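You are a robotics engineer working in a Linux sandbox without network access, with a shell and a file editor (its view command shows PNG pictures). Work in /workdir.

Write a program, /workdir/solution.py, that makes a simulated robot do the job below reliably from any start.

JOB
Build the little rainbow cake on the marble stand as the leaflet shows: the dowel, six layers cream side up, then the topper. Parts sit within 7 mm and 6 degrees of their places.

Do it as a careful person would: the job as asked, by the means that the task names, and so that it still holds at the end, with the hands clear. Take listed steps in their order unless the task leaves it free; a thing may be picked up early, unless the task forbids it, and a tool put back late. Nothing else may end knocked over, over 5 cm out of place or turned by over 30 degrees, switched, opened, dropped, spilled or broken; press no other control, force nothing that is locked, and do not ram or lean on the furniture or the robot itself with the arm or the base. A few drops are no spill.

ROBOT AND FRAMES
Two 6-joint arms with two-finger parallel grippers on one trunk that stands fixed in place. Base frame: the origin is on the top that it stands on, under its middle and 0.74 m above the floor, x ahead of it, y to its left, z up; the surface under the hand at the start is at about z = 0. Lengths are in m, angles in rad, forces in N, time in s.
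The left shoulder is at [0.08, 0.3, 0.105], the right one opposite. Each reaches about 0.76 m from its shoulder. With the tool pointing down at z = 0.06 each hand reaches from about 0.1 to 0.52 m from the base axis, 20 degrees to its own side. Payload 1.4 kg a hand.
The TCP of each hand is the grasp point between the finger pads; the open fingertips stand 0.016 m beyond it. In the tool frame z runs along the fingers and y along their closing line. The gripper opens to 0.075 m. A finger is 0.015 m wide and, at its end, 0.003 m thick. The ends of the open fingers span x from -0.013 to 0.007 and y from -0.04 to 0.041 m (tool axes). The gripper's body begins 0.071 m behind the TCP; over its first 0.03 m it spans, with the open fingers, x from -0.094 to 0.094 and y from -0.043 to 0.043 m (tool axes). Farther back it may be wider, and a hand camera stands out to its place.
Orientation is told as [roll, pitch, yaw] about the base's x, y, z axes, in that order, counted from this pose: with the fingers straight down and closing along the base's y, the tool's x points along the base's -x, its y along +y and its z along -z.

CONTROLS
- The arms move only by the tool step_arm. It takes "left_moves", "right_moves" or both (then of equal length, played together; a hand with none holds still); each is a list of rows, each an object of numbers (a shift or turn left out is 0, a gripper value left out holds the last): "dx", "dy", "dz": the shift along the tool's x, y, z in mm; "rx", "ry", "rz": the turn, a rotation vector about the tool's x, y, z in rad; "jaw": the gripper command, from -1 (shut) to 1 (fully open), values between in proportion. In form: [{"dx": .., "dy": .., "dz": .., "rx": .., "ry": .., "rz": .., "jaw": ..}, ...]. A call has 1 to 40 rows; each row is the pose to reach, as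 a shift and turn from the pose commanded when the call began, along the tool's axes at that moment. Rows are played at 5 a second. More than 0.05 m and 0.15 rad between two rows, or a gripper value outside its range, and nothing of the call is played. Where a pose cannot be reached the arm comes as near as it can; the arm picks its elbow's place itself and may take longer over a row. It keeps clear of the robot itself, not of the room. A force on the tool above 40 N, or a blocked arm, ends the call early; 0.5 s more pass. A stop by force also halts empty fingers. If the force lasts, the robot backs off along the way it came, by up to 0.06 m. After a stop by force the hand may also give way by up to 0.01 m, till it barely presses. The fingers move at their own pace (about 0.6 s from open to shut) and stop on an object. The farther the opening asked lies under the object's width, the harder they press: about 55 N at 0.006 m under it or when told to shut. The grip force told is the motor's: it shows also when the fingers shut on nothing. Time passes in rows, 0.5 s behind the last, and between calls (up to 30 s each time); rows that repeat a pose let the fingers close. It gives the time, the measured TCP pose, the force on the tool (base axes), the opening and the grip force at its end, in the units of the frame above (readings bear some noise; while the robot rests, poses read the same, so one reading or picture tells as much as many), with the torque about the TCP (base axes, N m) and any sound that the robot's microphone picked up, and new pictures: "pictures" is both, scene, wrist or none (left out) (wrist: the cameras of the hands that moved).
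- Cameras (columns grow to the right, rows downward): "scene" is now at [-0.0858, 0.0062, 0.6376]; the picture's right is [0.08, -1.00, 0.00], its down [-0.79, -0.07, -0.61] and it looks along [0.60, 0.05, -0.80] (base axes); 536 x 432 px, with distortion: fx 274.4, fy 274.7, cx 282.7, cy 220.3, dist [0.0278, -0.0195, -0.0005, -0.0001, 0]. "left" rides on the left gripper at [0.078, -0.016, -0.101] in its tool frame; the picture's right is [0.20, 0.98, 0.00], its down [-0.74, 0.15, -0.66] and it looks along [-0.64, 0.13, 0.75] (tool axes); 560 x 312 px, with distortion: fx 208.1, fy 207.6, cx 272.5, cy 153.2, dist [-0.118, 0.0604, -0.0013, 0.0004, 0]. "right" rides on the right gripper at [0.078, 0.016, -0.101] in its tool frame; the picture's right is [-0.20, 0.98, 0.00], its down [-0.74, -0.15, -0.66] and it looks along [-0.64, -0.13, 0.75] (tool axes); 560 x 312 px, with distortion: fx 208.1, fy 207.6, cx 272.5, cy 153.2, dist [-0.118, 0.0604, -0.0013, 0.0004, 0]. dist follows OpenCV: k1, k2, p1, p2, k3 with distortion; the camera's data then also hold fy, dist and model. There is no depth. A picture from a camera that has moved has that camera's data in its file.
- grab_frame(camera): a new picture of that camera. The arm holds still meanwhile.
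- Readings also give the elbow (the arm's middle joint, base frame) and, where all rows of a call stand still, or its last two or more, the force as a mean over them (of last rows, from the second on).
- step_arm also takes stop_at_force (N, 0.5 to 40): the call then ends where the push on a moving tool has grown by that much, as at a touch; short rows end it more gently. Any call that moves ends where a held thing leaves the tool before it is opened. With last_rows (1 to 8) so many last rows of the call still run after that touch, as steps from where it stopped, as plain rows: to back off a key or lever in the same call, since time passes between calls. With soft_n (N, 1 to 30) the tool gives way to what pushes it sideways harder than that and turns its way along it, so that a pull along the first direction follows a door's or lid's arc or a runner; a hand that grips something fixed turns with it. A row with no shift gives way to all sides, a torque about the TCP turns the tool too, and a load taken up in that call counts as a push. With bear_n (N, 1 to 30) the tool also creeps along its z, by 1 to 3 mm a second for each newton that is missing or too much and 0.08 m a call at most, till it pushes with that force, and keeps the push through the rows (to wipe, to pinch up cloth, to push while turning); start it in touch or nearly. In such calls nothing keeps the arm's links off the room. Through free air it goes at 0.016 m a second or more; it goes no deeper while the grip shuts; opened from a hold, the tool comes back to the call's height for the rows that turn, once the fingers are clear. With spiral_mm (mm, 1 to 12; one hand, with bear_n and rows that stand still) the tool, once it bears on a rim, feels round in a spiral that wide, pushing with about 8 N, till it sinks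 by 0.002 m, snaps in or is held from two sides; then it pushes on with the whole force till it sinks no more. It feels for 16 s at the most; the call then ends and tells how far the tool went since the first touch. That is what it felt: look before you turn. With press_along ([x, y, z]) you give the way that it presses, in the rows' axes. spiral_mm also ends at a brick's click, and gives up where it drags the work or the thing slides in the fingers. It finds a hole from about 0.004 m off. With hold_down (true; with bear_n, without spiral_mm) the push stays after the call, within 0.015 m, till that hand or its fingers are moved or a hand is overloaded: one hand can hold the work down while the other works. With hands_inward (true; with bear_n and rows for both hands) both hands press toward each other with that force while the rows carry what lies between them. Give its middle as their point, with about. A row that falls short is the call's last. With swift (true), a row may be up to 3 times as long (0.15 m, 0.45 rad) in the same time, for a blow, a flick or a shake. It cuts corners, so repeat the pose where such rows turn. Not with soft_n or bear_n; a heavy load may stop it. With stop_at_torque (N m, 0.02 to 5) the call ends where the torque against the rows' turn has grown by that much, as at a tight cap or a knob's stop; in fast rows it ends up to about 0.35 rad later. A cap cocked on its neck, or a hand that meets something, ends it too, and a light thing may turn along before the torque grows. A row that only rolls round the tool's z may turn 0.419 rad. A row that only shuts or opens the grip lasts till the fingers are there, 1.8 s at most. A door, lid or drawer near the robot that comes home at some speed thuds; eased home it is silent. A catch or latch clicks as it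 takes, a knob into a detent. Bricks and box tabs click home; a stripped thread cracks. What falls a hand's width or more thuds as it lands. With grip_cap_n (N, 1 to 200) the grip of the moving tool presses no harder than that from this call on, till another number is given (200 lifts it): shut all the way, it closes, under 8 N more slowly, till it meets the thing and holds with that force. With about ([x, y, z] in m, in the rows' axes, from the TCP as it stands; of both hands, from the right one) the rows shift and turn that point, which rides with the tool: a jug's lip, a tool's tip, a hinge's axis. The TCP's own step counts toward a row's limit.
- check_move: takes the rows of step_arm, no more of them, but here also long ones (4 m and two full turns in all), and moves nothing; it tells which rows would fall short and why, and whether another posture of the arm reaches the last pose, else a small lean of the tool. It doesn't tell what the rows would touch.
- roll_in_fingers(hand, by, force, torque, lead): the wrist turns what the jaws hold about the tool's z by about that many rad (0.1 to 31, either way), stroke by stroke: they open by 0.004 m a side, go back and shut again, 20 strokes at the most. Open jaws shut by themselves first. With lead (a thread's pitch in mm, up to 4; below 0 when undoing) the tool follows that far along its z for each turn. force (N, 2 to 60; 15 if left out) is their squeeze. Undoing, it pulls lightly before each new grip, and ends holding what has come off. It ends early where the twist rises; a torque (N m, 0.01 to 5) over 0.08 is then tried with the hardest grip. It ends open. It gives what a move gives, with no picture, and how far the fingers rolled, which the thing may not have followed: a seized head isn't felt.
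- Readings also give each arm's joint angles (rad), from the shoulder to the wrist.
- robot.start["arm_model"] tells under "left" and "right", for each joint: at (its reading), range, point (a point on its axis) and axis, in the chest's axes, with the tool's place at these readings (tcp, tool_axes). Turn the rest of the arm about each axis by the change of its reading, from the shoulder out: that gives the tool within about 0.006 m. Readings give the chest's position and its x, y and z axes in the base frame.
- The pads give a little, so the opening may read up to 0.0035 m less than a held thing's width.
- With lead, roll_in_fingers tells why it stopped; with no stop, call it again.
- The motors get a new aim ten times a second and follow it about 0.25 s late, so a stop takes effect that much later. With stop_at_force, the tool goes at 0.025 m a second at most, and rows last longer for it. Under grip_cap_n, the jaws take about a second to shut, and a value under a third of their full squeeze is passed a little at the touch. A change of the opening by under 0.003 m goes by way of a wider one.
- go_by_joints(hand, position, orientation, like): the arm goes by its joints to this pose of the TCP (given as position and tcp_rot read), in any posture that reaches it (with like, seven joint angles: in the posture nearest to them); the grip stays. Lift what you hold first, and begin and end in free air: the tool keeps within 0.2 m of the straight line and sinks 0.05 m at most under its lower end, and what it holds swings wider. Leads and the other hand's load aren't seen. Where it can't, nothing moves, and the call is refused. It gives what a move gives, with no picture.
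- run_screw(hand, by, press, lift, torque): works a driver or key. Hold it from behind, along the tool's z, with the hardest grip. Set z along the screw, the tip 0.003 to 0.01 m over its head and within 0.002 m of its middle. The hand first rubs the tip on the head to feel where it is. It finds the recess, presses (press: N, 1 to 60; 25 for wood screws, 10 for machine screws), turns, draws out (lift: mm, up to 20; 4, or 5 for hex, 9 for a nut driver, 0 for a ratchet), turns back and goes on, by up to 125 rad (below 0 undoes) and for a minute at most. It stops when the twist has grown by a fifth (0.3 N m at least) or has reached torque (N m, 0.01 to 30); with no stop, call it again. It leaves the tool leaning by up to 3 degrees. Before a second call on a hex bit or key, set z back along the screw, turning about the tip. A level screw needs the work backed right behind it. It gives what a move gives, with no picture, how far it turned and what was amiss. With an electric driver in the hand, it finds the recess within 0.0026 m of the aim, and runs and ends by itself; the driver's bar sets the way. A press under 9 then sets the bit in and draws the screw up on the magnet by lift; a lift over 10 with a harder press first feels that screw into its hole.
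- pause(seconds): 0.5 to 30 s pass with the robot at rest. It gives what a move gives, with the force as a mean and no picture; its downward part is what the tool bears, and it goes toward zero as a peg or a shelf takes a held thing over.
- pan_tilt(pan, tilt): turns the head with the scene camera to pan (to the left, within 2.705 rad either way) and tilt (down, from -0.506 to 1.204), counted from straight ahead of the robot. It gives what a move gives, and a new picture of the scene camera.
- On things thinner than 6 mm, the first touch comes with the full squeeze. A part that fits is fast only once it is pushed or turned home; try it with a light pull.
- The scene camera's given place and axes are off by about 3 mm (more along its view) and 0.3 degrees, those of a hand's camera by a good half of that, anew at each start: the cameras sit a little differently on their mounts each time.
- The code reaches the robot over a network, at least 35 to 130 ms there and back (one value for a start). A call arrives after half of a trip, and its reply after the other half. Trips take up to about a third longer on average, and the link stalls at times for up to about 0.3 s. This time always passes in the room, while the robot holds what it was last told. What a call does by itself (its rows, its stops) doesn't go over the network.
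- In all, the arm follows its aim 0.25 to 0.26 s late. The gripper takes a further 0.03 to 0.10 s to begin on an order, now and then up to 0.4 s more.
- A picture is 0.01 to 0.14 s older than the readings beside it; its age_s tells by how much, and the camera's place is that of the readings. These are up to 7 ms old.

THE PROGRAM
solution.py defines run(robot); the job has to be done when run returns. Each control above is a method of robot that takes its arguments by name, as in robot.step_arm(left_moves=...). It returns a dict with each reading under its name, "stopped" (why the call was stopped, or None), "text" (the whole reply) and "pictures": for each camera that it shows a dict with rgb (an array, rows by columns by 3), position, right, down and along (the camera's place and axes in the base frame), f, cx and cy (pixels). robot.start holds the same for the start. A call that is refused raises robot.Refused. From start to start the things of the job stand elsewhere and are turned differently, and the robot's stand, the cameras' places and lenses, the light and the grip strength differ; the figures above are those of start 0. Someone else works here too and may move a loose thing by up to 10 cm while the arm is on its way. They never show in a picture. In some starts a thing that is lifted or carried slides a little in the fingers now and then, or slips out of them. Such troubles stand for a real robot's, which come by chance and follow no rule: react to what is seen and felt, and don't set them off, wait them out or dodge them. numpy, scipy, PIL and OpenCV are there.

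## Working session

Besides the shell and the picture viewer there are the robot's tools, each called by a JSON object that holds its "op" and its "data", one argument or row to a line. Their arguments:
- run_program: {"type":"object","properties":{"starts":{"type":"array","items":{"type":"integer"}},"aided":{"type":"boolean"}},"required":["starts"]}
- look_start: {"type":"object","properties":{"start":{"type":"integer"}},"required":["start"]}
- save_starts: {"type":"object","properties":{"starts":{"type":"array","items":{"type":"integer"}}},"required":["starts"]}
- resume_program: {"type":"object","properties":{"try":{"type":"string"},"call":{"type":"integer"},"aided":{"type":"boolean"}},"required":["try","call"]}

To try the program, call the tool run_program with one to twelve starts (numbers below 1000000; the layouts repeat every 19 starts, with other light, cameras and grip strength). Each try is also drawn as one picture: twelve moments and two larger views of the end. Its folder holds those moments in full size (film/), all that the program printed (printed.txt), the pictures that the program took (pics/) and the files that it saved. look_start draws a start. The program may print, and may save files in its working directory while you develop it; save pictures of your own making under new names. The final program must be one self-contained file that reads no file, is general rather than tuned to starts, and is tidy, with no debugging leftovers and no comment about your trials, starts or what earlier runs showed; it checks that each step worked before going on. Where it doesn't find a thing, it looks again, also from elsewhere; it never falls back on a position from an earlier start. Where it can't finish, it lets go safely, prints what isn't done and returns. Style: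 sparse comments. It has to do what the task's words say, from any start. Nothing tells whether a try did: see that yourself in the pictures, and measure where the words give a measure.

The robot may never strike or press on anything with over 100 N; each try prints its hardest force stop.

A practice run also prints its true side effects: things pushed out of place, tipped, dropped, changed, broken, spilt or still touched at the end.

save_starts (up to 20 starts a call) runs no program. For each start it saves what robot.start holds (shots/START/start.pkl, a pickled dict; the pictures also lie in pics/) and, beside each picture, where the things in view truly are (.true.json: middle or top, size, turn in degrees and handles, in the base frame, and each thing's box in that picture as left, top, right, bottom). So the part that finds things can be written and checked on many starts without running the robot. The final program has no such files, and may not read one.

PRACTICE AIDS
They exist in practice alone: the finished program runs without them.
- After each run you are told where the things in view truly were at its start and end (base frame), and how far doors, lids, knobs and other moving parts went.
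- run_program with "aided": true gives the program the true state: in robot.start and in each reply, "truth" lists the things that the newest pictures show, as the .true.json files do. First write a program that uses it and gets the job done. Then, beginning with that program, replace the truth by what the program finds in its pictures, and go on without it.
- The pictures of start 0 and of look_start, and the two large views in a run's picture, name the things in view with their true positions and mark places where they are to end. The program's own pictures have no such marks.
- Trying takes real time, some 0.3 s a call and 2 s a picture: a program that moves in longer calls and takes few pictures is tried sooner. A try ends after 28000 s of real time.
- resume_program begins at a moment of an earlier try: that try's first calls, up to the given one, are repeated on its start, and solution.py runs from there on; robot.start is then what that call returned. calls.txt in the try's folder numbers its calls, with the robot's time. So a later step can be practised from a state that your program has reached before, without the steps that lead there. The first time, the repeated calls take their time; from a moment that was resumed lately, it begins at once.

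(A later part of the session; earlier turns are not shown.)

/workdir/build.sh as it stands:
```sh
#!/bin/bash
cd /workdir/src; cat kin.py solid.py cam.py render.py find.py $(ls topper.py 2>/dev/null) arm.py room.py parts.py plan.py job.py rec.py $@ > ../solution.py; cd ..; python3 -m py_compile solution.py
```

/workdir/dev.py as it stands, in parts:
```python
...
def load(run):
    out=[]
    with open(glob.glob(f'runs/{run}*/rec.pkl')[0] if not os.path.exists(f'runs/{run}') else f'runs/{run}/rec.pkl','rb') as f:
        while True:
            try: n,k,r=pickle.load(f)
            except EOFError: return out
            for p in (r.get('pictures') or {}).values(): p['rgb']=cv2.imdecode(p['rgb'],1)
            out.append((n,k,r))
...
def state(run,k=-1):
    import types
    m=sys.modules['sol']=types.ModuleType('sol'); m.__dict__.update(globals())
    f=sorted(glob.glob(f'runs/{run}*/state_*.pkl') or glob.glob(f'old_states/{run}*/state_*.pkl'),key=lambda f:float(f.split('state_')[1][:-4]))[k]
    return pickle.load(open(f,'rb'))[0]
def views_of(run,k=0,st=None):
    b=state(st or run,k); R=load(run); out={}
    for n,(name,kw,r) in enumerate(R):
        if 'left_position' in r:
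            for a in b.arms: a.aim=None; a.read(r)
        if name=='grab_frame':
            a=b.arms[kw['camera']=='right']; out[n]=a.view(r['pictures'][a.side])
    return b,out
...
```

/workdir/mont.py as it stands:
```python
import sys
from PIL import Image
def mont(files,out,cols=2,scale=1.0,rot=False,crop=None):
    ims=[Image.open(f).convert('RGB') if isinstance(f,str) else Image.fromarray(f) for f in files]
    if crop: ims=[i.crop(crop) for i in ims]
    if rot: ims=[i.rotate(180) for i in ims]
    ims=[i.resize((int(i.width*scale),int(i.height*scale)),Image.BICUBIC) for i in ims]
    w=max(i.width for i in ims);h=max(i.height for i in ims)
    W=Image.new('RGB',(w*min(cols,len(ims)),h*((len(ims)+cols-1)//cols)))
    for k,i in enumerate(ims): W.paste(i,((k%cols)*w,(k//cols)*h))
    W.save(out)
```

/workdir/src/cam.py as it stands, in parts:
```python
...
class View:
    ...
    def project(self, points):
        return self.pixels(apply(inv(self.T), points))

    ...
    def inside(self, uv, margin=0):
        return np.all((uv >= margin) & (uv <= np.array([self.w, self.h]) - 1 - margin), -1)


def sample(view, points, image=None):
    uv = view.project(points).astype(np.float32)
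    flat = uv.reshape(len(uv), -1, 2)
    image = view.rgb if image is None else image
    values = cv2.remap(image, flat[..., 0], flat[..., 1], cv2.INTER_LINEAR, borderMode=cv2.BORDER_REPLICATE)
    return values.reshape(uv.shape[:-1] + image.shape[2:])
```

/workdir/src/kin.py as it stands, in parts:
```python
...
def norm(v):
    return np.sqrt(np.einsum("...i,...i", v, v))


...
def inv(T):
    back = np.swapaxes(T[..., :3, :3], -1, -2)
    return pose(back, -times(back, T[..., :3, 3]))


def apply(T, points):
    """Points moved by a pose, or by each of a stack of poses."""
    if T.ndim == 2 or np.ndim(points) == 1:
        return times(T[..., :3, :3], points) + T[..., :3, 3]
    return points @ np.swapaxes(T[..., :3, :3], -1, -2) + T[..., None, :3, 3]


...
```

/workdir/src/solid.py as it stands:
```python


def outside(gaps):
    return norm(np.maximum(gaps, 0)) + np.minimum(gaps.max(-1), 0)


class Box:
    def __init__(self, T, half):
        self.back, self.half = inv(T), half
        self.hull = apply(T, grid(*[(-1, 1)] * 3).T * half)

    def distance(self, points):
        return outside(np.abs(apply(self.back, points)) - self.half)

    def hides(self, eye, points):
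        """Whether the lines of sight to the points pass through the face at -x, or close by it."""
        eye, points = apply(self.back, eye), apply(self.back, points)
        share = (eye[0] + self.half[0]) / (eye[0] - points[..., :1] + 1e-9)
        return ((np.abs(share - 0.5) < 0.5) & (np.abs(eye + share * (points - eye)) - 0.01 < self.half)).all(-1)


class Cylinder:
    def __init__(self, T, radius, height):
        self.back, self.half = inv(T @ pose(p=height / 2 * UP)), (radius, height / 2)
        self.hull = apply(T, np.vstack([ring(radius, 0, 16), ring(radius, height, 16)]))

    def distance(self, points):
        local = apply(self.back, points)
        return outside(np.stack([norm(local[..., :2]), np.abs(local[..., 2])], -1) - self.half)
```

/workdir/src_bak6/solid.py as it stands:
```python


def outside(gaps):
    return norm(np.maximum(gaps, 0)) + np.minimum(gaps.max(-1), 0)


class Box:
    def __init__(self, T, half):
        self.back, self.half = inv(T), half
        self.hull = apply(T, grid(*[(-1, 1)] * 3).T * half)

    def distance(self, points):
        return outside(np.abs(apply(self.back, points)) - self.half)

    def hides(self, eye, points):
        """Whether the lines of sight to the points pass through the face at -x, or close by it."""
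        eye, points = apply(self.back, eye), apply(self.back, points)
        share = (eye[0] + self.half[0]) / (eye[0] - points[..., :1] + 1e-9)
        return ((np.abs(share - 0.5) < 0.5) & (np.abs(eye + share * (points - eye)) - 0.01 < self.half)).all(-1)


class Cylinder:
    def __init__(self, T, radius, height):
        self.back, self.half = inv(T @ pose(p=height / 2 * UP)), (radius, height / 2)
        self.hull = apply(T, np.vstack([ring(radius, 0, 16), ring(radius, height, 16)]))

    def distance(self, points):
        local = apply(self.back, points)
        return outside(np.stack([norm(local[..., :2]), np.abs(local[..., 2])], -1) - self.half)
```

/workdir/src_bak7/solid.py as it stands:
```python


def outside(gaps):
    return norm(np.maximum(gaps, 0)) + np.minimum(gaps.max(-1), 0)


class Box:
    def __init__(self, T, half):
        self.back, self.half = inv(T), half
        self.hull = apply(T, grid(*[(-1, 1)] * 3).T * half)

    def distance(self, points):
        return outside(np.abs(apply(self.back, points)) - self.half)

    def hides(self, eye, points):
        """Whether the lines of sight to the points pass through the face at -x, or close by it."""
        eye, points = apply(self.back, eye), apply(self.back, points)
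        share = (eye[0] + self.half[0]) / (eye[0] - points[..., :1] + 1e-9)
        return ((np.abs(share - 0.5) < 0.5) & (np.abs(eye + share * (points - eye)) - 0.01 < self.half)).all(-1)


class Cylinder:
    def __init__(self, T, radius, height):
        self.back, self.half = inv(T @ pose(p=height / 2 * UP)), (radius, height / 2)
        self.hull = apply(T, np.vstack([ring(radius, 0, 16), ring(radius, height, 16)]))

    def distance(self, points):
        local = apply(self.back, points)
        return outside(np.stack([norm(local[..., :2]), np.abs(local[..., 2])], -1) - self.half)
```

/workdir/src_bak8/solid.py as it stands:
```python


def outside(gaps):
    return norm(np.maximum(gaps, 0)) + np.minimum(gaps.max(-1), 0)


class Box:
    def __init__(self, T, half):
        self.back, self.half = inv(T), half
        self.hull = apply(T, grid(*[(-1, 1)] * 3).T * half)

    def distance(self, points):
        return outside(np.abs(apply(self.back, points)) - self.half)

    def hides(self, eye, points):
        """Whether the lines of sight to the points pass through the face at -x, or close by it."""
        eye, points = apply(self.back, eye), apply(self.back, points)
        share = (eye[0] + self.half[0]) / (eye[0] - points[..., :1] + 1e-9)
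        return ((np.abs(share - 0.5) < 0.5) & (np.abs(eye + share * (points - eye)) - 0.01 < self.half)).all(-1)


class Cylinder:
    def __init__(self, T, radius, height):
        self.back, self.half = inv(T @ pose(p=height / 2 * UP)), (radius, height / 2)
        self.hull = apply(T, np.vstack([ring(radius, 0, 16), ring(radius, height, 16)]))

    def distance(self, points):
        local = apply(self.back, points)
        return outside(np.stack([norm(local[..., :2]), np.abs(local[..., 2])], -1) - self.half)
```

{"op": "run_program", "data": {
  "starts": [142,143,144,145,146,147,148,149,150,151,152,153]
}}

```text
start 142: the program ran to its end; ended at 448 s after 220 calls; force stops 0; side effects: none; picture: runs/037_start142/film.png
truly, at the start (base frame, m): marble cake stand middle [0.284, -0.048, 0.025], turned 15.0 degrees; cake dowel middle [0.442, -0.243, 0.074], turned -90.0 degrees; purple sponge layer middle [0.24, 0.23, 0.016], turned -178.0 degrees; blue sponge layer middle [0.156, -0.229, 0.013], turned -161.0 degrees; green sponge layer middle [0.354, 0.23, 0.016], turned 51.0 degrees; yellow sponge layer middle [0.328, -0.242, 0.016], turned 116.0 degrees; orange sponge layer middle [0.222, 0.128, 0.016], turned 158.0 degrees; red sponge layer middle [0.462, -0.031, 0.016], turned -97.0 degrees; rainbow topper middle [0.54, -0.098, 0.023], turned -58.0 degrees; dowel rest middle [0.442, -0.272, 0.023], turned -91.0 degrees; pink sponge layer middle [0.341, -0.341, 0.016], turned -91.0 degrees; brown sponge layer middle [0.246, -0.341, 0.016], turned -91.0 degrees; tea towel middle [0.286, 0.447, 0.022], its own corners [[0.403, 0.466, 0.001], [0.276, 0.52, 0.001], [0.218, 0.379, 0.001], [0.245, 0.336, 0.001]], 22% lying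 open; rainbow cake leaflet middle [0.634, 0.254, 0.133], turned -90.0 degrees; grey backdrop board middle [0.333, -0.071, 0.004], turned -91.0 degrees
truly, at the end (base frame, m): marble cake stand middle [0.284, -0.048, 0.025], turned 15.0 degrees; purple sponge layer middle [0.283, -0.048, 0.05], turned 94.0 degrees; blue sponge layer middle [0.282, -0.048, 0.066], turned 134.0 degrees; green sponge layer middle [0.282, -0.048, 0.082], turned -7.0 degrees; yellow sponge layer middle [0.282, -0.047, 0.098], turned 155.0 degrees; orange sponge layer middle [0.281, -0.047, 0.114], turned -172.0 degrees; red sponge layer middle [0.281, -0.047, 0.13], turned -107.0 degrees; rainbow topper middle [0.281, -0.047, 0.147], turned -60.0 degrees; tea towel middle [0.286, 0.447, 0.022], its own corners [[0.403, 0.466, 0.001], [0.276, 0.52, 0.001], [0.218, 0.379, 0.001], [0.245, 0.336, 0.001]], 22% lying open; brown sponge layer middle [0.246, -0.341, 0.016], turned -91.0 degrees; pink sponge layer middle [0.341, -0.341, 0.016], turned -91.0 degrees; dowel rest middle [0.442, -0.274, 0.023], turned -91.0 degrees; grey backdrop board middle [0.333, -0.071, 0.004], turned -91.0 degrees; rainbow cake leaflet middle [0.634, 0.254, 0.133], turned -90.0 degrees
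The cake is built.

start 143: the program ran to its end; ended at 414 s after 202 calls; force stops 0; side effects: none; picture: runs/037_start143/film.png
truly, at the start (base frame, m): marble cake stand middle [0.187, -0.119, 0.025], turned -1.0 degrees; cake dowel middle [0.451, -0.15, 0.074], turned -90.0 degrees; purple sponge layer middle [0.225, 0.287, 0.017], turned -164.0 degrees; blue sponge layer middle [0.323, -0.126, 0.016], turned 89.0 degrees; green sponge layer middle [0.444, 0.172, 0.017], turned -32.0 degrees; yellow sponge layer middle [0.466, 0.004, 0.016], turned 91.0 degrees; orange sponge layer middle [0.206, 0.071, 0.016], turned -71.0 degrees; red sponge layer middle [0.351, 0.034, 0.016], turned 103.0 degrees; rainbow topper middle [0.516, -0.129, 0.023], turned -151.0 degrees; pink sponge layer middle [0.351, -0.25, 0.016], turned -90.0 degrees; dowel rest middle [0.451, -0.18, 0.023], turned -90.0 degrees; brown sponge layer middle [0.256, -0.25, 0.016], turned -90.0 degrees; rainbow cake leaflet middle [0.628, 0.247, 0.133], turned -89.0 degrees; tea towel middle [0.285, 0.497, 0.021], its own corners [[0.403, 0.516, 0.001], [0.276, 0.57, 0.001], [0.217, 0.429, 0.001], [0.245, 0.386, 0.0]], 22% lying open; grey backdrop board middle [0.341, 0.02, 0.004], turned -90.0 degrees
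truly, at the end (base frame, m): marble cake stand middle [0.187, -0.119, 0.025], turned -1.0 degrees; purple sponge layer middle [0.187, -0.119, 0.05], turned 67.0 degrees; blue sponge layer middle [0.187, -0.119, 0.066], turned 105.0 degrees; green sponge layer middle [0.187, -0.119, 0.082], turned -89.0 degrees; yellow sponge layer middle [0.187, -0.119, 0.098], turned 56.0 degrees; orange sponge layer middle [0.187, -0.118, 0.114], turned -67.0 degrees; red sponge layer middle [0.188, -0.118, 0.13], turned 70.0 degrees; rainbow topper middle [0.188, -0.117, 0.147], turned -125.0 degrees; tea towel middle [0.285, 0.497, 0.021], its own corners [[0.403, 0.516, 0.001], [0.276, 0.57, 0.001], [0.217, 0.429, 0.001], [0.245, 0.386, 0.0]], 22% lying open; brown sponge layer middle [0.256, -0.25, 0.016], turned -90.0 degrees; pink sponge layer middle [0.351, -0.25, 0.016], turned -90.0 degrees; dowel rest middle [0.451, -0.181, 0.023], turned -90.0 degrees; rainbow cake leaflet middle [0.628, 0.247, 0.133], turned -89.0 degrees; grey backdrop board middle [0.341, 0.02, 0.004], turned -90.0 degrees
The cake is built.

start 144: the program ran to its end; ended at 459 s after 215 calls; force stops 0; side effects: none; picture: runs/037_start144/film.png
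truly, at the start (base frame, m): marble cake stand middle [0.237, -0.067, 0.025], turned 117.0 degrees; cake dowel middle [0.4, -0.215, 0.074], turned -90.0 degrees; purple sponge layer middle [0.218, 0.237, 0.016], turned 23.0 degrees; blue sponge layer middle [0.501, -0.09, 0.008], turned -104.0 degrees; green sponge layer middle [0.351, 0.211, 0.016], turned -48.0 degrees; yellow sponge layer middle [0.409, 0.025, 0.016], turned -121.0 degrees; orange sponge layer middle [0.354, 0.117, 0.016], turned -159.0 degrees; red sponge layer middle [0.188, 0.107, 0.016], turned 131.0 degrees; rainbow topper middle [0.495, -0.288, 0.02], turned -39.0 degrees; dowel rest middle [0.4, -0.245, 0.023], turned -90.0 degrees; pink sponge layer middle [0.3, -0.315, 0.016], turned -90.0 degrees; rainbow cake leaflet middle [0.575, 0.217, 0.133], turned -92.0 degrees; brown sponge layer middle [0.205, -0.315, 0.016], turned -90.0 degrees; tea towel middle [0.236, 0.447, 0.022], its own corners [[0.353, 0.466, 0.001], [0.226, 0.52, 0.001], [0.168, 0.379, 0.001], [0.195, 0.337, 0.001]], 22% lying open; grey backdrop board middle [0.289, -0.045, 0.004], turned -90.0 degrees
truly, at the end (base frame, m): marble cake stand middle [0.237, -0.067, 0.025], turned 117.0 degrees; purple sponge layer middle [0.237, -0.067, 0.05], turned -86.0 degrees; blue sponge layer middle [0.237, -0.067, 0.066], turned -68.0 degrees; green sponge layer middle [0.236, -0.067, 0.082], turned -93.0 degrees; yellow sponge layer middle [0.236, -0.066, 0.098], turned -147.0 degrees; orange sponge layer middle [0.235, -0.066, 0.114], turned 164.0 degrees; red sponge layer middle [0.236, -0.066, 0.13], turned 154.0 degrees; rainbow topper middle [0.236, -0.066, 0.147], turned -147.0 degrees; tea towel middle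 [0.236, 0.447, 0.022], its own corners [[0.353, 0.466, 0.001], [0.226, 0.52, 0.001], [0.168, 0.379, 0.001], [0.195, 0.337, 0.001]], 22% lying open; pink sponge layer middle [0.3, -0.315, 0.016], turned -90.0 degrees; brown sponge layer middle [0.205, -0.315, 0.016], turned -90.0 degrees; dowel rest middle [0.4, -0.244, 0.023], turned -90.0 degrees; rainbow cake leaflet middle [0.575, 0.217, 0.133], turned -92.0 degrees; grey backdrop board middle [0.289, -0.045, 0.004], turned -90.0 degrees
The cake is built.

start 145: the program ran to its end; ended at 453 s after 217 calls; force stops 0; side effects: none; picture: runs/037_start145/film.png
truly, at the start (base frame, m): marble cake stand middle [0.369, -0.033, 0.025], turned 170.0 degrees; cake dowel middle [0.401, -0.2, 0.074], turned -90.0 degrees; purple sponge layer middle [0.169, 0.108, 0.017], turned 4.0 degrees; blue sponge layer middle [0.278, -0.172, 0.016], turned 37.0 degrees; green sponge layer middle [0.415, 0.125, 0.017], turned 67.0 degrees; yellow sponge layer middle [0.144, -0.061, 0.016], turned 173.0 degrees; orange sponge layer middle [0.311, 0.233, 0.017], turned 67.0 degrees; red sponge layer middle [0.189, 0.202, 0.017], turned 84.0 degrees; rainbow topper middle [0.486, -0.2, 0.023], turned 34.0 degrees; dowel rest middle [0.401, -0.23, 0.023], turned -90.0 degrees; pink sponge layer middle [0.301, -0.3, 0.016], turned -90.0 degrees; rainbow cake leaflet middle [0.577, 0.233, 0.133], turned -92.0 degrees; brown sponge layer middle [0.206, -0.3, 0.016], turned -90.0 degrees; tea towel middle [0.235, 0.447, 0.021], its own corners [[0.353, 0.466, 0.001], [0.226, 0.52, 0.001], [0.168, 0.379, 0.001], [0.195, 0.336, 0.0]], 22% lying open; grey backdrop board middle [0.291, -0.03, 0.004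], turned -90.0 degrees
truly, at the end (base frame, m): marble cake stand middle [0.369, -0.033, 0.025], turned 170.0 degrees; cake dowel middle [0.369, -0.032, 0.078], turned -70.0 degrees; purple sponge layer middle [0.369, -0.033, 0.05], turned -34.0 degrees; blue sponge layer middle [0.369, -0.033, 0.066], turned 49.0 degrees; green sponge layer middle [0.369, -0.032, 0.082], turned 42.0 degrees; yellow sponge layer middle [0.369, -0.032, 0.098], turned -151.0 degrees; orange sponge layer middle [0.369, -0.032, 0.114], turned 31.0 degrees; red sponge layer middle [0.37, -0.031, 0.13], turned 40.0 degrees; rainbow topper middle [0.37, -0.031, 0.148], turned -136.0 degrees; tea towel middle [0.233, 0.446, 0.02], its own corners [[0.353, 0.466, 0.001], [0.226, 0.52, 0.001], [0.166, 0.379, 0.001], [0.195, 0.336, 0.0]], 22% lying open; pink sponge layer middle [0.301, -0.3, 0.016], turned -90.0 degrees; brown sponge layer middle [0.206, -0.3, 0.016], turned -90.0 degrees; dowel rest middle [0.401, -0.23, 0.023], turned -90.0 degrees; rainbow cake leaflet middle [0.577, 0.233, 0.133], turned -92.0 degrees; grey backdrop board middle [0.291, -0.03, 0.004], turned -90.0 degrees
The cake is built.

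start 146: the program ran to its end; ended at 385 s after 197 calls; force stops 0; side effects: none; picture: runs/037_start146/film.png
truly, at the start (base frame, m): marble cake stand middle [0.351, -0.038, 0.025], turned -84.0 degrees; cake dowel middle [0.401, -0.2, 0.074], turned -90.0 degrees; purple sponge layer middle [0.192, 0.226, 0.017], turned 136.0 degrees; blue sponge layer middle [0.517, -0.209, 0.008], turned -87.0 degrees; green sponge layer middle [0.387, 0.142, 0.017], turned -2.0 degrees; yellow sponge layer middle [0.159, -0.202, 0.016], turned -132.0 degrees; orange sponge layer middle [0.183, -0.072, 0.016], turned 79.0 degrees; red sponge layer middle [0.228, 0.107, 0.017], turned 179.0 degrees; rainbow topper middle [0.313, -0.171, 0.039], turned 30.0 degrees; dowel rest middle [0.401, -0.23, 0.023], turned -90.0 degrees; pink sponge layer middle [0.301, -0.3, 0.016], turned -90.0 degrees; rainbow cake leaflet middle [0.573, 0.216, 0.133], turned -87.0 degrees; brown sponge layer middle [0.206, -0.3, 0.016], turned -90.0 degrees; tea towel middle [0.235, 0.447, 0.021], its own corners [[0.353, 0.466, 0.001], [0.226, 0.52, 0.001], [0.167, 0.379, 0.001], [0.195, 0.336, 0.0]], 22% lying open; grey backdrop board middle [0.291, -0.03, 0.004], turned -90.0 degrees
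truly, at the end (base frame, m): marble cake stand middle [0.351, -0.038, 0.025], turned -84.0 degrees; purple sponge layer middle [0.351, -0.039, 0.05], turned 97.0 degrees; blue sponge layer middle [0.35, -0.038, 0.066], turned -61.0 degrees; green sponge layer middle [0.35, -0.038, 0.082], turned -26.0 degrees; yellow sponge layer middle [0.351, -0.039, 0.098], turned -48.0 degrees; orange sponge layer middle [0.351, -0.039, 0.114], turned 93.0 degrees; red sponge layer middle [0.351, -0.039, 0.13], turned -171.0 degrees; rainbow topper middle [0.351, -0.04, 0.148], turned 51.0 degrees; tea towel middle [0.233, 0.446, 0.02], its own corners [[0.353, 0.466, 0.001], [0.226, 0.52, 0.001], [0.166, 0.379, 0.001], [0.195, 0.336, 0.0]], 22% lying open; pink sponge layer middle [0.301, -0.3, 0.016], turned -90.0 degrees; brown sponge layer middle [0.206, -0.3, 0.016], turned -90.0 degrees; dowel rest middle [0.402, -0.232, 0.023], turned -91.0 degrees; rainbow cake leaflet middle [0.573, 0.216, 0.133], turned -87.0 degrees; grey backdrop board middle [0.291, -0.03, 0.004], turned -90.0 degrees
The cake is built.

start 147: the program ran to its end; ended at 590 s after 260 calls; force stops 0; side effects: none; picture: runs/037_start147/film.png
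truly, at the start (base frame, m): marble cake stand middle [0.246, -0.05, 0.025], turned -27.0 degrees; cake dowel middle [0.441, -0.201, 0.074], turned -89.0 degrees; purple sponge layer middle [0.4, 0.24, 0.017], turned 124.0 degrees; blue sponge layer middle [0.455, -0.357, 0.016], turned -79.0 degrees; green sponge layer middle [0.436, 0.039, 0.016], turned 124.0 degrees; yellow sponge layer middle [0.149, -0.231, 0.013], turned 10.0 degrees; orange sponge layer middle [0.555, -0.04, 0.008], turned 21.0 degrees; red sponge layer middle [0.217, 0.157, 0.017], turned -107.0 degrees; rainbow topper middle [0.549, -0.213, 0.02], turned -76.0 degrees; pink sponge layer middle [0.342, -0.302, 0.016], turned -89.0 degrees; dowel rest middle [0.441, -0.231, 0.023], turned -89.0 degrees; brown sponge layer middle [0.247, -0.303, 0.016], turned -89.0 degrees; tea towel middle [0.285, 0.447, 0.021], its own corners [[0.403, 0.466, 0.001], [0.276, 0.52, 0.001], [0.218, 0.379, 0.001], [0.245, 0.336, 0.0]], 22% lying open; rainbow cake leaflet middle [0.618, 0.231, 0.133], turned -91.0 degrees; grey backdrop board middle [0.329, -0.032, 0.004], turned -89.0 degrees
truly, at the end (base frame, m): marble cake stand middle [0.246, -0.049, 0.025], turned -27.0 degrees; cake dowel middle [0.245, -0.05, 0.078], turned -58.0 degrees; purple sponge layer middle [0.246, -0.049, 0.05], turned 59.0 degrees; blue sponge layer middle [0.245, -0.05, 0.066], turned -33.0 degrees; green sponge layer middle [0.244, -0.051, 0.082], turned 102.0 degrees; yellow sponge layer middle [0.244, -0.05, 0.098], turned -63.0 degrees; orange sponge layer middle [0.244, -0.051, 0.114], turned 39.0 degrees; red sponge layer middle [0.242, -0.051, 0.13], turned -83.0 degrees; rainbow topper middle [0.243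, -0.051, 0.148], turned -143.0 degrees; tea towel middle [0.283, 0.446, 0.021], its own corners [[0.403, 0.466, 0.001], [0.276, 0.521, 0.001], [0.216, 0.379, 0.001], [0.245, 0.336, 0.0]], 22% lying open; brown sponge layer middle [0.247, -0.302, 0.016], turned -89.0 degrees; pink sponge layer middle [0.342, -0.301, 0.016], turned -89.0 degrees; dowel rest middle [0.441, -0.231, 0.023], turned -89.0 degrees; rainbow cake leaflet middle [0.618, 0.231, 0.133], turned -91.0 degrees; grey backdrop board middle [0.329, -0.032, 0.004], turned -89.0 degrees
The cake is built.

start 148: the program ran to its end; ended at 399 s after 196 calls; force stops 0; side effects: none; picture: runs/037_start148/film.png
truly, at the start (base frame, m): marble cake stand middle [0.406, -0.059, 0.025], turned 102.0 degrees; cake dowel middle [0.451, -0.2, 0.074], turned -90.0 degrees; purple sponge layer middle [0.281, 0.23, 0.017], turned -40.0 degrees; blue sponge layer middle [0.176, -0.116, 0.015], turned -160.0 degrees; green sponge layer middle [0.416, 0.24, 0.017], turned -90.0 degrees; yellow sponge layer middle [0.195, 0.008, 0.016], turned 166.0 degrees; orange sponge layer middle [0.25, 0.09, 0.017], turned -176.0 degrees; red sponge layer middle [0.353, 0.136, 0.017], turned -78.0 degrees; rainbow topper middle [0.452, -0.313, 0.031], turned 68.0 degrees; pink sponge layer middle [0.351, -0.3, 0.016], turned -90.0 degrees; dowel rest middle [0.451, -0.23, 0.023], turned -90.0 degrees; brown sponge layer middle [0.256, -0.3, 0.016], turned -90.0 degrees; tea towel middle [0.285, 0.447, 0.021], its own corners [[0.403, 0.466, 0.001], [0.276, 0.52, 0.001], [0.218, 0.379, 0.001], [0.245, 0.336, 0.0]], 22% lying open; rainbow cake leaflet middle [0.627, 0.21, 0.133], turned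 -91.0 degrees; grey backdrop board middle [0.341, -0.03, 0.004], turned -90.0 degrees
truly, at the end (base frame, m): marble cake stand middle [0.406, -0.059, 0.025], turned 102.0 degrees; purple sponge layer middle [0.406, -0.059, 0.05], turned -91.0 degrees; blue sponge layer middle [0.405, -0.059, 0.066], turned -93.0 degrees; green sponge layer middle [0.405, -0.059, 0.082], turned -141.0 degrees; yellow sponge layer middle [0.405, -0.058, 0.098], turned 129.0 degrees; orange sponge layer middle [0.404, -0.057, 0.114], turned 177.0 degrees; red sponge layer middle [0.405, -0.056, 0.13], turned -102.0 degrees; rainbow topper middle [0.405, -0.056, 0.148], turned -175.0 degrees; tea towel middle [0.283, 0.446, 0.02], its own corners [[0.403, 0.466, 0.001], [0.276, 0.52, 0.001], [0.216, 0.379, 0.001], [0.245, 0.336, 0.0]], 22% lying open; brown sponge layer middle [0.256, -0.3, 0.016], turned -90.0 degrees; pink sponge layer middle [0.351, -0.3, 0.016], turned -90.0 degrees; dowel rest middle [0.45, -0.222, 0.023], turned -91.0 degrees; rainbow cake leaflet middle [0.627, 0.21, 0.133], turned -91.0 degrees; grey backdrop board middle [0.341, -0.03, 0.004], turned -90.0 degrees
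The cake is built.

start 149: the program ran to its end; ended at 446 s after 225 calls; force stops 0; side effects: none; picture: runs/037_start149/film.png
truly, at the start (base frame, m): marble cake stand middle [0.341, -0.13, 0.025], turned -90.0 degrees; cake dowel middle [0.451, -0.3, 0.074], turned -90.0 degrees; purple sponge layer middle [0.251, 0.179, 0.017], turned 12.0 degrees; blue sponge layer middle [0.339, -0.263, 0.016], turned -32.0 degrees; green sponge layer middle [0.362, 0.061, 0.017], turned -178.0 degrees; yellow sponge layer middle [0.192, -0.159, 0.016], turned -75.0 degrees; orange sponge layer middle [0.209, -0.014, 0.017], turned -21.0 degrees; red sponge layer middle [0.444, 0.045, 0.017], turned 38.0 degrees; rainbow topper middle [0.554, -0.164, 0.023], turned 70.0 degrees; dowel rest middle [0.451, -0.33, 0.023], turned -90.0 degrees; tea towel middle [0.285, 0.347, 0.021], its own corners [[0.403, 0.366, 0.001], [0.276, 0.42, 0.001], [0.218, 0.279, 0.001], [0.245, 0.236, 0.0]], 22% lying open; pink sponge layer middle [0.351, -0.4, 0.016], turned -90.0 degrees; brown sponge layer middle [0.256, -0.4, 0.016], turned -90.0 degrees; grey backdrop board middle [0.341, -0.13, 0.004], turned -90.0 degrees; rainbow cake leaflet middle [0.623, 0.158, 0.133], turned -90.0 degrees
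truly, at the end (base frame, m): marble cake stand middle [0.341, -0.13, 0.025], turned -90.0 degrees; purple sponge layer middle [0.341, -0.13, 0.05], turned -28.0 degrees; blue sponge layer middle [0.342, -0.129, 0.066], turned -52.0 degrees; green sponge layer middle [0.343, -0.129, 0.082], turned 150.0 degrees; yellow sponge layer middle [0.343, -0.129, 0.098], turned -62.0 degrees; orange sponge layer middle [0.343, -0.127, 0.114], turned -55.0 degrees; red sponge layer middle [0.343, -0.126, 0.13], turned 13.0 degrees; rainbow topper middle [0.343, -0.127, 0.148], turned 92.0 degrees; brown sponge layer middle [0.256, -0.4, 0.016], turned -90.0 degrees; tea towel middle [0.283, 0.346, 0.021], its own corners [[0.403, 0.366, 0.001], [0.276, 0.42, 0.001], [0.216, 0.279, 0.001], [0.245, 0.236, 0.0]], 22% lying open; pink sponge layer middle [0.351, -0.4, 0.016], turned -90.0 degrees; dowel rest middle [0.451, -0.33, 0.023], turned -90.0 degrees; grey backdrop board middle [0.341, -0.13, 0.004], turned -90.0 degrees; rainbow cake leaflet middle [0.623, 0.158, 0.133], turned -90.0 degrees
The cake is built.

start 150: the program ran to its end; ended at 440 s after 218 calls; force stops 0; side effects: none; picture: runs/037_start150/film.png
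truly, at the start (base frame, m): marble cake stand middle [0.361, -0.051, 0.025], turned 72.0 degrees; cake dowel middle [0.443, -0.214, 0.074], turned -90.0 degrees; purple sponge layer middle [0.168, -0.004, 0.015], turned 169.0 degrees; blue sponge layer middle [0.264, -0.222, 0.016], turned -62.0 degrees; green sponge layer middle [0.433, 0.213, 0.016], turned 33.0 degrees; yellow sponge layer middle [0.185, -0.123, 0.016], turned 117.0 degrees; orange sponge layer middle [0.236, 0.182, 0.016], turned -31.0 degrees; red sponge layer middle [0.333, 0.139, 0.016], turned -130.0 degrees; rainbow topper middle [0.496, -0.132, 0.027], turned 100.0 degrees; dowel rest middle [0.443, -0.244, 0.023], turned -90.0 degrees; pink sponge layer middle [0.343, -0.315, 0.016], turned -90.0 degrees; brown sponge layer middle [0.248, -0.315, 0.016], turned -90.0 degrees; rainbow cake leaflet middle [0.611, 0.264, 0.133], turned -90.0 degrees; tea towel middle [0.286, 0.447, 0.022], its own corners [[0.403, 0.466, 0.001], [0.276, 0.52, 0.001], [0.218, 0.379, 0.001], [0.244, 0.337, 0.001]], 22% lying open; grey backdrop board middle [0.332, -0.045, 0.004], turned -90.0 degrees
truly, at the end (base frame, m): marble cake stand middle [0.361, -0.051, 0.025], turned 72.0 degrees; purple sponge layer middle [0.36, -0.051, 0.05], turned -151.0 degrees; blue sponge layer middle [0.36, -0.051, 0.066], turned -1.0 degrees; green sponge layer middle [0.36, -0.051, 0.082], turned -1.0 degrees; yellow sponge layer middle [0.359, -0.052, 0.098], turned 133.0 degrees; orange sponge layer middle [0.359, -0.053, 0.114], turned -54.0 degrees; red sponge layer middle [0.359, -0.053, 0.13], turned -148.0 degrees; rainbow topper middle [0.358, -0.053, 0.147], turned 51.0 degrees; tea towel middle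 [0.286, 0.447, 0.022], its own corners [[0.403, 0.466, 0.001], [0.276, 0.52, 0.001], [0.218, 0.379, 0.001], [0.244, 0.337, 0.001]], 22% lying open; brown sponge layer middle [0.248, -0.315, 0.016], turned -90.0 degrees; pink sponge layer middle [0.343, -0.315, 0.016], turned -90.0 degrees; dowel rest middle [0.444, -0.244, 0.023], turned -90.0 degrees; rainbow cake leaflet middle [0.611, 0.264, 0.133], turned -90.0 degrees; grey backdrop board middle [0.332, -0.045, 0.004], turned -90.0 degrees
purple: the fingers do not get round it
The cake is built.

start 151: the program ran to its end; ended at 369 s after 189 calls; force stops 0; side effects: none; picture: runs/037_start151/film.png
truly, at the start (base frame, m): marble cake stand middle [0.353, -0.023, 0.025], turned 158.0 degrees; cake dowel middle [0.451, -0.2, 0.074], turned -90.0 degrees; purple sponge layer middle [0.319, 0.27, 0.017], turned -54.0 degrees; blue sponge layer middle [0.159, -0.079, 0.013], turned 174.0 degrees; green sponge layer middle [0.411, 0.276, 0.017], turned -103.0 degrees; yellow sponge layer middle [0.328, -0.202, 0.016], turned 177.0 degrees; orange sponge layer middle [0.363, 0.161, 0.017], turned -52.0 degrees; red sponge layer middle [0.469, 0.151, 0.017], turned -153.0 degrees; rainbow topper middle [0.198, -0.207, 0.039], turned 23.0 degrees; pink sponge layer middle [0.351, -0.3, 0.016], turned -90.0 degrees; dowel rest middle [0.451, -0.23, 0.023], turned -90.0 degrees; brown sponge layer middle [0.256, -0.3, 0.016], turned -90.0 degrees; tea towel middle [0.285, 0.447, 0.021], its own corners [[0.403, 0.466, 0.001], [0.276, 0.52, 0.001], [0.218, 0.379, 0.001], [0.245, 0.336, 0.0]], 22% lying open; rainbow cake leaflet middle [0.619, 0.204, 0.133], turned -90.0 degrees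; grey backdrop board middle [0.341, -0.03, 0.004], turned -90.0 degrees
truly, at the end (base frame, m): marble cake stand middle [0.353, -0.023, 0.025], turned 158.0 degrees; cake dowel middle [0.353, -0.024, 0.078], turned -69.0 degrees; purple sponge layer middle [0.353, -0.023, 0.05], turned -144.0 degrees; blue sponge layer middle [0.353, -0.023, 0.066], turned -133.0 degrees; green sponge layer middle [0.353, -0.023, 0.082], turned -160.0 degrees; yellow sponge layer middle [0.353, -0.023, 0.098], turned 177.0 degrees; orange sponge layer middle [0.353, -0.024, 0.114], turned -79.0 degrees; red sponge layer middle [0.352, -0.025, 0.13], turned 176.0 degrees; rainbow topper middle [0.352, -0.025, 0.148], turned 69.0 degrees; tea towel middle [0.283, 0.446, 0.021], its own corners [[0.403, 0.466, 0.001], [0.276, 0.52, 0.001], [0.217, 0.379, 0.001], [0.245, 0.336, 0.0]], 22% lying open; brown sponge layer middle [0.256, -0.3, 0.016], turned -90.0 degrees; pink sponge layer middle [0.351, -0.3, 0.016], turned -90.0 degrees; dowel rest middle [0.451, -0.23, 0.023], turned -90.0 degrees; rainbow cake leaflet middle [0.619, 0.204, 0.133], turned -90.0 degrees; grey backdrop board middle [0.341, -0.03, 0.004], turned -90.0 degrees
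The cake is built.

start 152: the program ran to its end; ended at 459 s after 223 calls; force stops 0; side effects: none; picture: runs/037_start152/film.png
truly, at the start (base frame, m): marble cake stand middle [0.294, 0.041, 0.025], turned -100.0 degrees; cake dowel middle [0.446, -0.109, 0.074], turned -91.0 degrees; purple sponge layer middle [0.266, 0.219, 0.017], turned 156.0 degrees; blue sponge layer middle [0.135, -0.118, 0.008], turned -152.0 degrees; green sponge layer middle [0.439, 0.355, 0.017], turned 75.0 degrees; yellow sponge layer middle [0.304, -0.122, 0.016], turned -165.0 degrees; orange sponge layer middle [0.251, 0.313, 0.017], turned 102.0 degrees; red sponge layer middle [0.401, 0.182, 0.016], turned -159.0 degrees; rainbow topper middle [0.521, 0.034, 0.023], turned 151.0 degrees; pink sponge layer middle [0.344, -0.207, 0.016], turned -91.0 degrees; dowel rest middle [0.445, -0.139, 0.023], turned -91.0 degrees; brown sponge layer middle [0.249, -0.206, 0.016], turned -91.0 degrees; rainbow cake leaflet middle [0.616, 0.31, 0.133], turned -90.0 degrees; grey backdrop board middle [0.338, 0.063, 0.004], turned -91.0 degrees; tea towel middle [0.285, 0.547, 0.021], its own corners [[0.403, 0.566, 0.001], [0.276, 0.62, 0.001], [0.217, 0.479, 0.001], [0.244, 0.436, 0.001]], 22% lying open
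truly, at the end (base frame, m): marble cake stand middle [0.294, 0.041, 0.025], turned -100.0 degrees; purple sponge layer middle [0.293, 0.041, 0.05], turned 165.0 degrees; blue sponge layer middle [0.293, 0.041, 0.066], turned 107.0 degrees; green sponge layer middle [0.294, 0.042, 0.082], turned 12.0 degrees; yellow sponge layer middle [0.294, 0.043, 0.098], turned -142.0 degrees; orange sponge layer middle [0.294, 0.044, 0.114], turned 108.0 degrees; red sponge layer middle [0.296, 0.044, 0.13], turned 175.0 degrees; rainbow topper middle [0.295, 0.044, 0.148], turned -113.0 degrees; tea towel middle [0.284, 0.546, 0.021], its own corners [[0.403, 0.566, 0.001], [0.276, 0.62, 0.001], [0.216, 0.479, 0.001], [0.244, 0.436, 0.0]], 22% lying open; brown sponge layer middle [0.249, -0.206, 0.016], turned -91.0 degrees; pink sponge layer middle [0.344, -0.207, 0.016], turned -91.0 degrees; rainbow cake leaflet middle [0.616, 0.31, 0.133], turned -90.0 degrees; dowel rest middle [0.445, -0.138, 0.023], turned -91.0 degrees; grey backdrop board middle [0.338, 0.063, 0.004], turned -91.0 degrees
The cake is built.

start 153: the program ran to its end; ended at 370 s after 193 calls; force stops 0; side effects: none; picture: runs/037_start153/film.png
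truly, at the start (base frame, m): marble cake stand middle [0.341, 0.07, 0.025], turned -90.0 degrees; cake dowel middle [0.451, -0.1, 0.074], turned -90.0 degrees; purple sponge layer middle [0.344, 0.318, 0.017], turned 178.0 degrees; blue sponge layer middle [0.176, -0.039, 0.015], turned -76.0 degrees; green sponge layer middle [0.23, 0.321, 0.017], turned -92.0 degrees; yellow sponge layer middle [0.278, -0.059, 0.016], turned -26.0 degrees; orange sponge layer middle [0.433, 0.261, 0.017], turned 97.0 degrees; red sponge layer middle [0.246, 0.213, 0.017], turned -152.0 degrees; rainbow topper middle [0.48, 0.018, 0.039], turned -139.0 degrees; pink sponge layer middle [0.351, -0.2, 0.016], turned -90.0 degrees; dowel rest middle [0.451, -0.13, 0.023], turned -90.0 degrees; brown sponge layer middle [0.256, -0.2, 0.016], turned -90.0 degrees; rainbow cake leaflet middle [0.616, 0.31, 0.133], turned -90.0 degrees; grey backdrop board middle [0.341, 0.07, 0.004], turned -90.0 degrees; tea towel middle [0.285, 0.547, 0.021], its own corners [[0.403, 0.566, 0.001], [0.276, 0.62, 0.001], [0.217, 0.479, 0.001], [0.245, 0.436, 0.0]], 22% lying open
truly, at the end (base frame, m): marble cake stand middle [0.341, 0.07, 0.025], turned -90.0 degrees; purple sponge layer middle [0.341, 0.071, 0.05], turned 138.0 degrees; blue sponge layer middle [0.34, 0.071, 0.066], turned -5.0 degrees; green sponge layer middle [0.34, 0.071, 0.082], turned -179.0 degrees; yellow sponge layer middle [0.34, 0.071, 0.098], turned -12.0 degrees; orange sponge layer middle [0.34, 0.072, 0.114], turned 67.0 degrees; red sponge layer middle [0.34, 0.072, 0.13], turned -122.0 degrees; rainbow topper middle [0.34, 0.073, 0.148], turned -117.0 degrees; tea towel middle [0.283, 0.546, 0.02], its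 own corners [[0.403, 0.566, 0.001], [0.275, 0.621, 0.001], [0.216, 0.479, 0.001], [0.245, 0.436, 0.0]], 22% lying open; brown sponge layer middle [0.256, -0.2, 0.016], turned -90.0 degrees; pink sponge layer middle [0.351, -0.2, 0.016], turned -90.0 degrees; rainbow cake leaflet middle [0.616, 0.31, 0.133], turned -90.0 degrees; dowel rest middle [0.452, -0.131, 0.023], turned -91.0 degrees; grey backdrop board middle [0.341, 0.07, 0.004], turned -90.0 degrees
The cake is built.
```

```bash
cd /workdir && cp solution.py solution_037.py && cp -r src src_bak9 && cat > t105.py <<'E'
import glob,pickle,collections
out=collections.defaultdict(list)
for d in sorted(glob.glob('runs/03[456]*')):
    last={}
    try: f=open(d+'/rec.pkl','rb')
    except FileNotFoundError: continue
    while True:
        try: n,k,r=pickle.load(f)
        except EOFError: break
        for t in r.get('truth') or []: last[t['name']]=t
    if last['rainbow topper']['centre'][2]>0.14:
        for n,t in last.items():
            if 'layer' in n or n in('cake dowel','rainbow topper'): out[n].append(t.get('tilt'))
for n,v in out.items(): print(n,v)
E
python3 t105.py; df -h /workdir | tail -1
```

```text
cake dowel [2, 0, 1, 2, 1, 2, 2, 1, 2, 2, 2, 1, 1, 1, 2, 0, 1, 1, 2, 1, 2, 1, 1, 2, 2, 2, 2, 1, 2, 1, 2, 0, 2, 0, 0]
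purple sponge layer [0, 0, 0, 0, 0, 0, 0, 0, 0, 0, 0, 0, 0, 0, 0, 0, 0, 0, 0, 0, 0, 0, 0, 0, 0, 0, 0, 0, 0, 0, 0, 0, 0, 0, 0]
blue sponge layer [0, 0, 0, 0, 0, 0, 0, 0, 0, 0, 0, 0, 0, 0, 0, 0, 0, 0, 0, 0, 0, 0, 0, 0, 0, 0, 0, 0, 0, 0, 0, 0, 0, 0, 0]
green sponge layer [0, 0, 0, 0, 0, 0, 0, 0, 0, 0, 0, 0, 0, 0, 0, 0, 0, 0, 0, 0, 0, 0, 0, 0, 0, 0, 0, 0, 0, 0, 0, 0, 0, 0, 0]
yellow sponge layer [0, 0, 0, 0, 0, 0, 0, 0, 0, 0, 0, 0, 0, 0, 0, 0, 0, 0, 0, 0, 0, 0, 0, 0, 0, 0, 0, 0, 0, 0, 0, 0, 0, 0, 0]
orange sponge layer [0, 0, 0, 0, 0, 0, 0, 0, 0, 0, 0, 0, 0, 0, 0, 0, 0, 0, 0, 0, 0, 0, 0, 0, 0, 0, 0, 0, 0, 0, 0, 0, 0, 0, 0]
red sponge layer [0, 0, 0, 0, 0, 0, 0, 0, 0, 0, 0, 0, 0, 0, 0, 0, 0, 0, 0, 0, 0, 0, 0, 0, 0, 0, 0, 0, 0, 0, 0, 0, 0, 0, 0]
rainbow topper [0, 0, 0, 0, 0, 0, 0, 0, 0, 0, 0, 0, 0, 0, 0, 0, 0, 0, 0, 0, 0, 0, 0, 0, 0, 0, 0, 0, 0, 0, 0, 0, 0, 0, 0]
pink sponge layer [0, 0, 0, 0, 0, 0, 0, 0, 0, 0, 0, 0, 0, 0, 0, 0, 0, 0, 0, 0, 0, 0, 0, 0, 0, 0, 0, 0, 0, 0, 0, 0, 0, 0, 0]
brown sponge layer [0, 0, 0, 0, 0, 0, 0, 0, 0, 0, 0, 0, 0, 0, 0, 0, 0, 0, 0, 0, 0, 0, 0, 0, 0, 0, 0, 0, 0, 0, 0, 0, 0, 0, 0]
/dev/vda        252G   12G   70G  15% /
```

View /workdir/runs/037_start147/film.png

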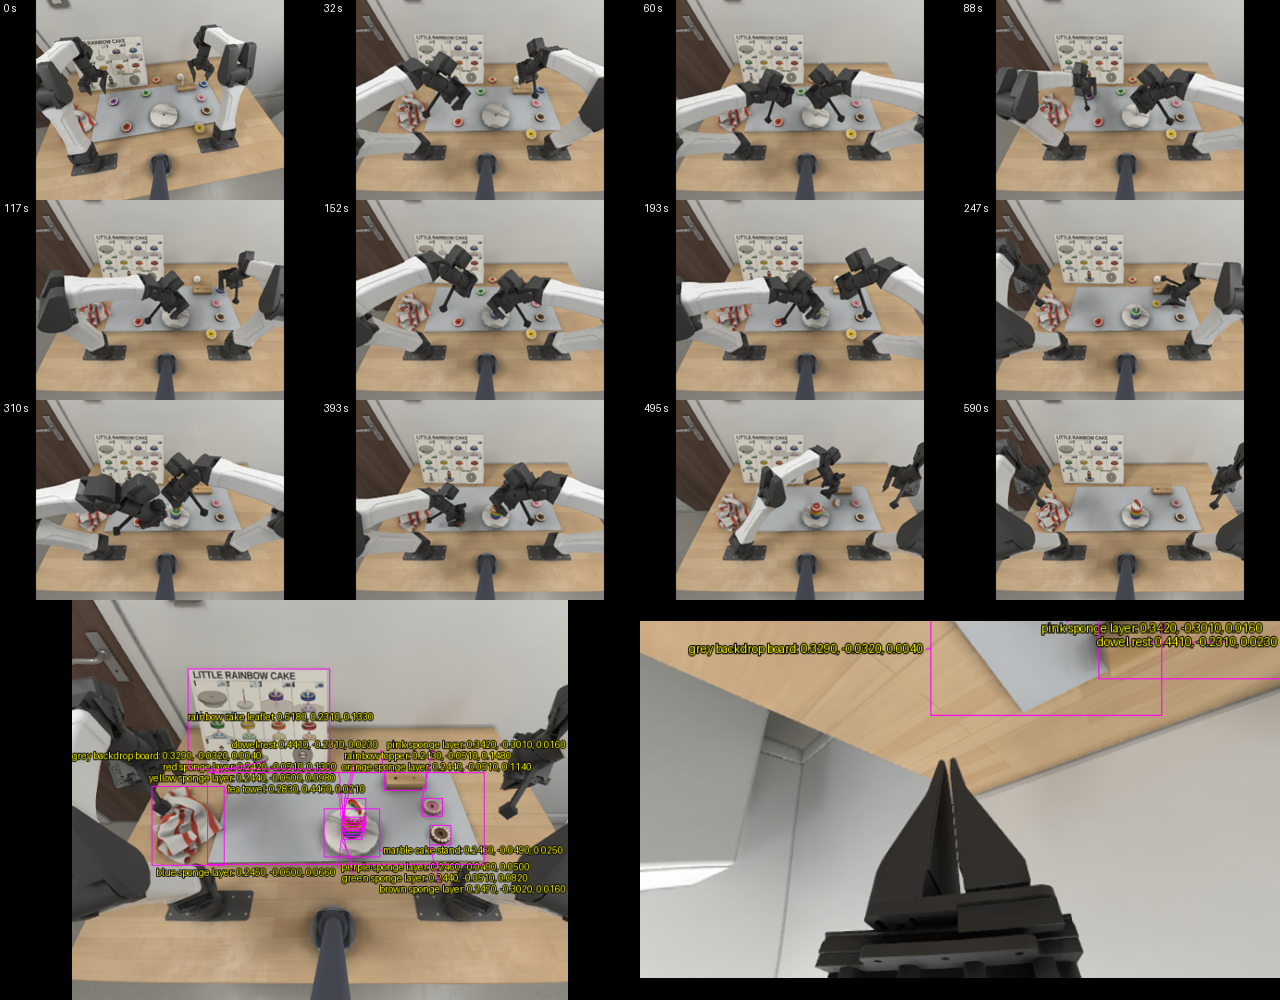

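```bash
cd /workdir && ls v | grep -i leaf; cat shots/3/pics/000_scene.true.json | python3 -c "
import json,sys
d=json.load(sys.stdin)
print({k:v for k,v in d.items() if k!='things'})
for t in d['things']:
    if any(w in t['name'] for w in('topper','stand','leaflet','dowel','purple')): print(t)"; cat > t106.py <<'E'
from dev import *
best=[]
for run in ('036_start140','036_start134','036_start136','036_start138'):
    b=state(run,0); V=views_of(run,0)
    V=V[1] if isinstance(V,tuple) else V
    box=b.room.things['leaflet']; T=inv(box.back)
    P=apply(T,np.stack(np.broadcast_arrays(0,np.linspace(0.23,-0.23,920)[None],np.linspace(0.17,-0.17,680)[:,None]),-1))
    for n,v in V.items():
        if v.arm is None: continue
        S=P[340::20,460::20]; ok=v.inside(v.project(S))&(sample(v,S,v.robot*1.0)<0.5)
        best.append((ok.mean()**3/norm(S.mean((0,1))-v.T[:3,3]),run,n,v,P))
best.sort(key=lambda x:-x[0]); s,run,n,v,P=best[0]; print(run,n,s)
cv2.imwrite('v/leaflet_again.png',np.clip(sample(v,P),0,255)[...,::-1].astype(np.uint8))
E
python3 t106.py
```

```text
{'time_s': 0.0}
{'name': 'marble cake stand', 'centre': [0.196, -0.01, 0.025], 'size': [0.15, 0.15, 0.034], 'yaw': -20.0, 'tilt': 0, 'foot_top_z': [0.008, 0.042], 'box': [256, 218, 323, 279]}
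{'name': 'cake dowel', 'centre': [0.401, -0.2, 0.074], 'size': [0.01, 0.01, 0.119], 'yaw': -90.0, 'tilt': 0, 'foot_top_z': [0.014, 0.133], 'box': [360, 150, 374, 179]}
{'name': 'purple sponge layer', 'centre': [0.389, 0.221, 0.017], 'size': [0.056, 0.056, 0.016], 'yaw': -112.0, 'tilt': 0, 'foot_top_z': [0.009, 0.025], 'box': [193, 175, 215, 195]}
{'name': 'rainbow topper', 'centre': [0.309, -0.182, 0.039], 'size': [0.05, 0.05, 0.061], 'yaw': -56.0, 'tilt': 0, 'foot_top_z': [0.008, 0.069], 'box': [349, 196, 369, 216]}
{'name': 'dowel rest', 'centre': [0.401, -0.23, 0.023], 'size': [0.12, 0.05, 0.03], 'yaw': -90.0, 'tilt': 0, 'foot_top_z': [0.008, 0.038], 'box': [347, 169, 399, 191]}
{'name': 'rainbow cake leaflet', 'centre': [0.576, 0.188, 0.133], 'size': [0.42, 0.193, 0.265], 'yaw': -89.0, 'tilt': 0, 'foot_top_z': [0.0, 0.265], 'box': [146, 37, 296, 162]}
036_start140 25 3.0201586681603656
```

View /workdir/v/leaflet_again.png

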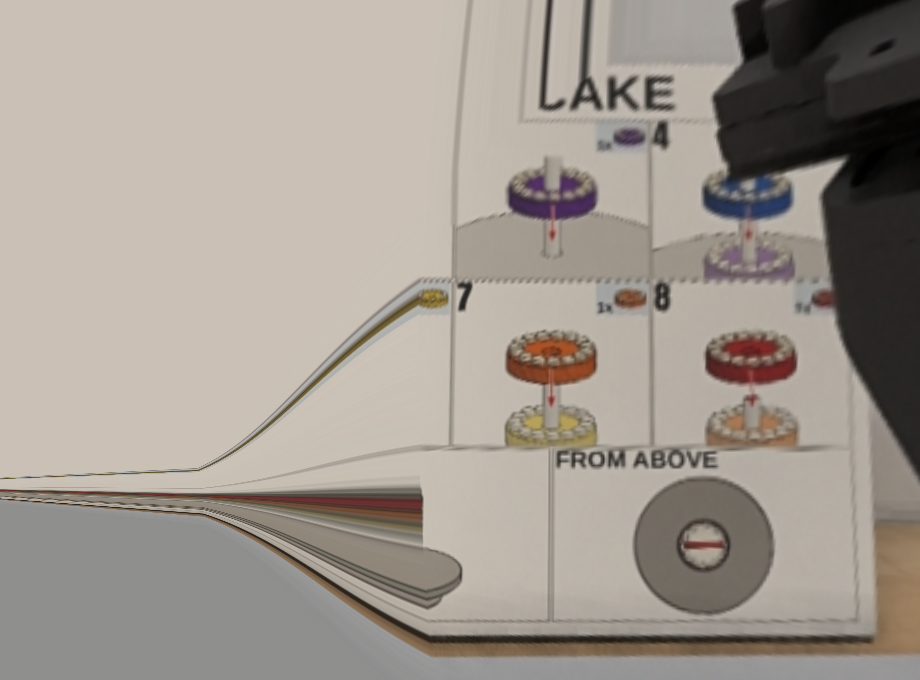

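```bash
cd /workdir && ./build.sh && echo built
```

```text
built
```

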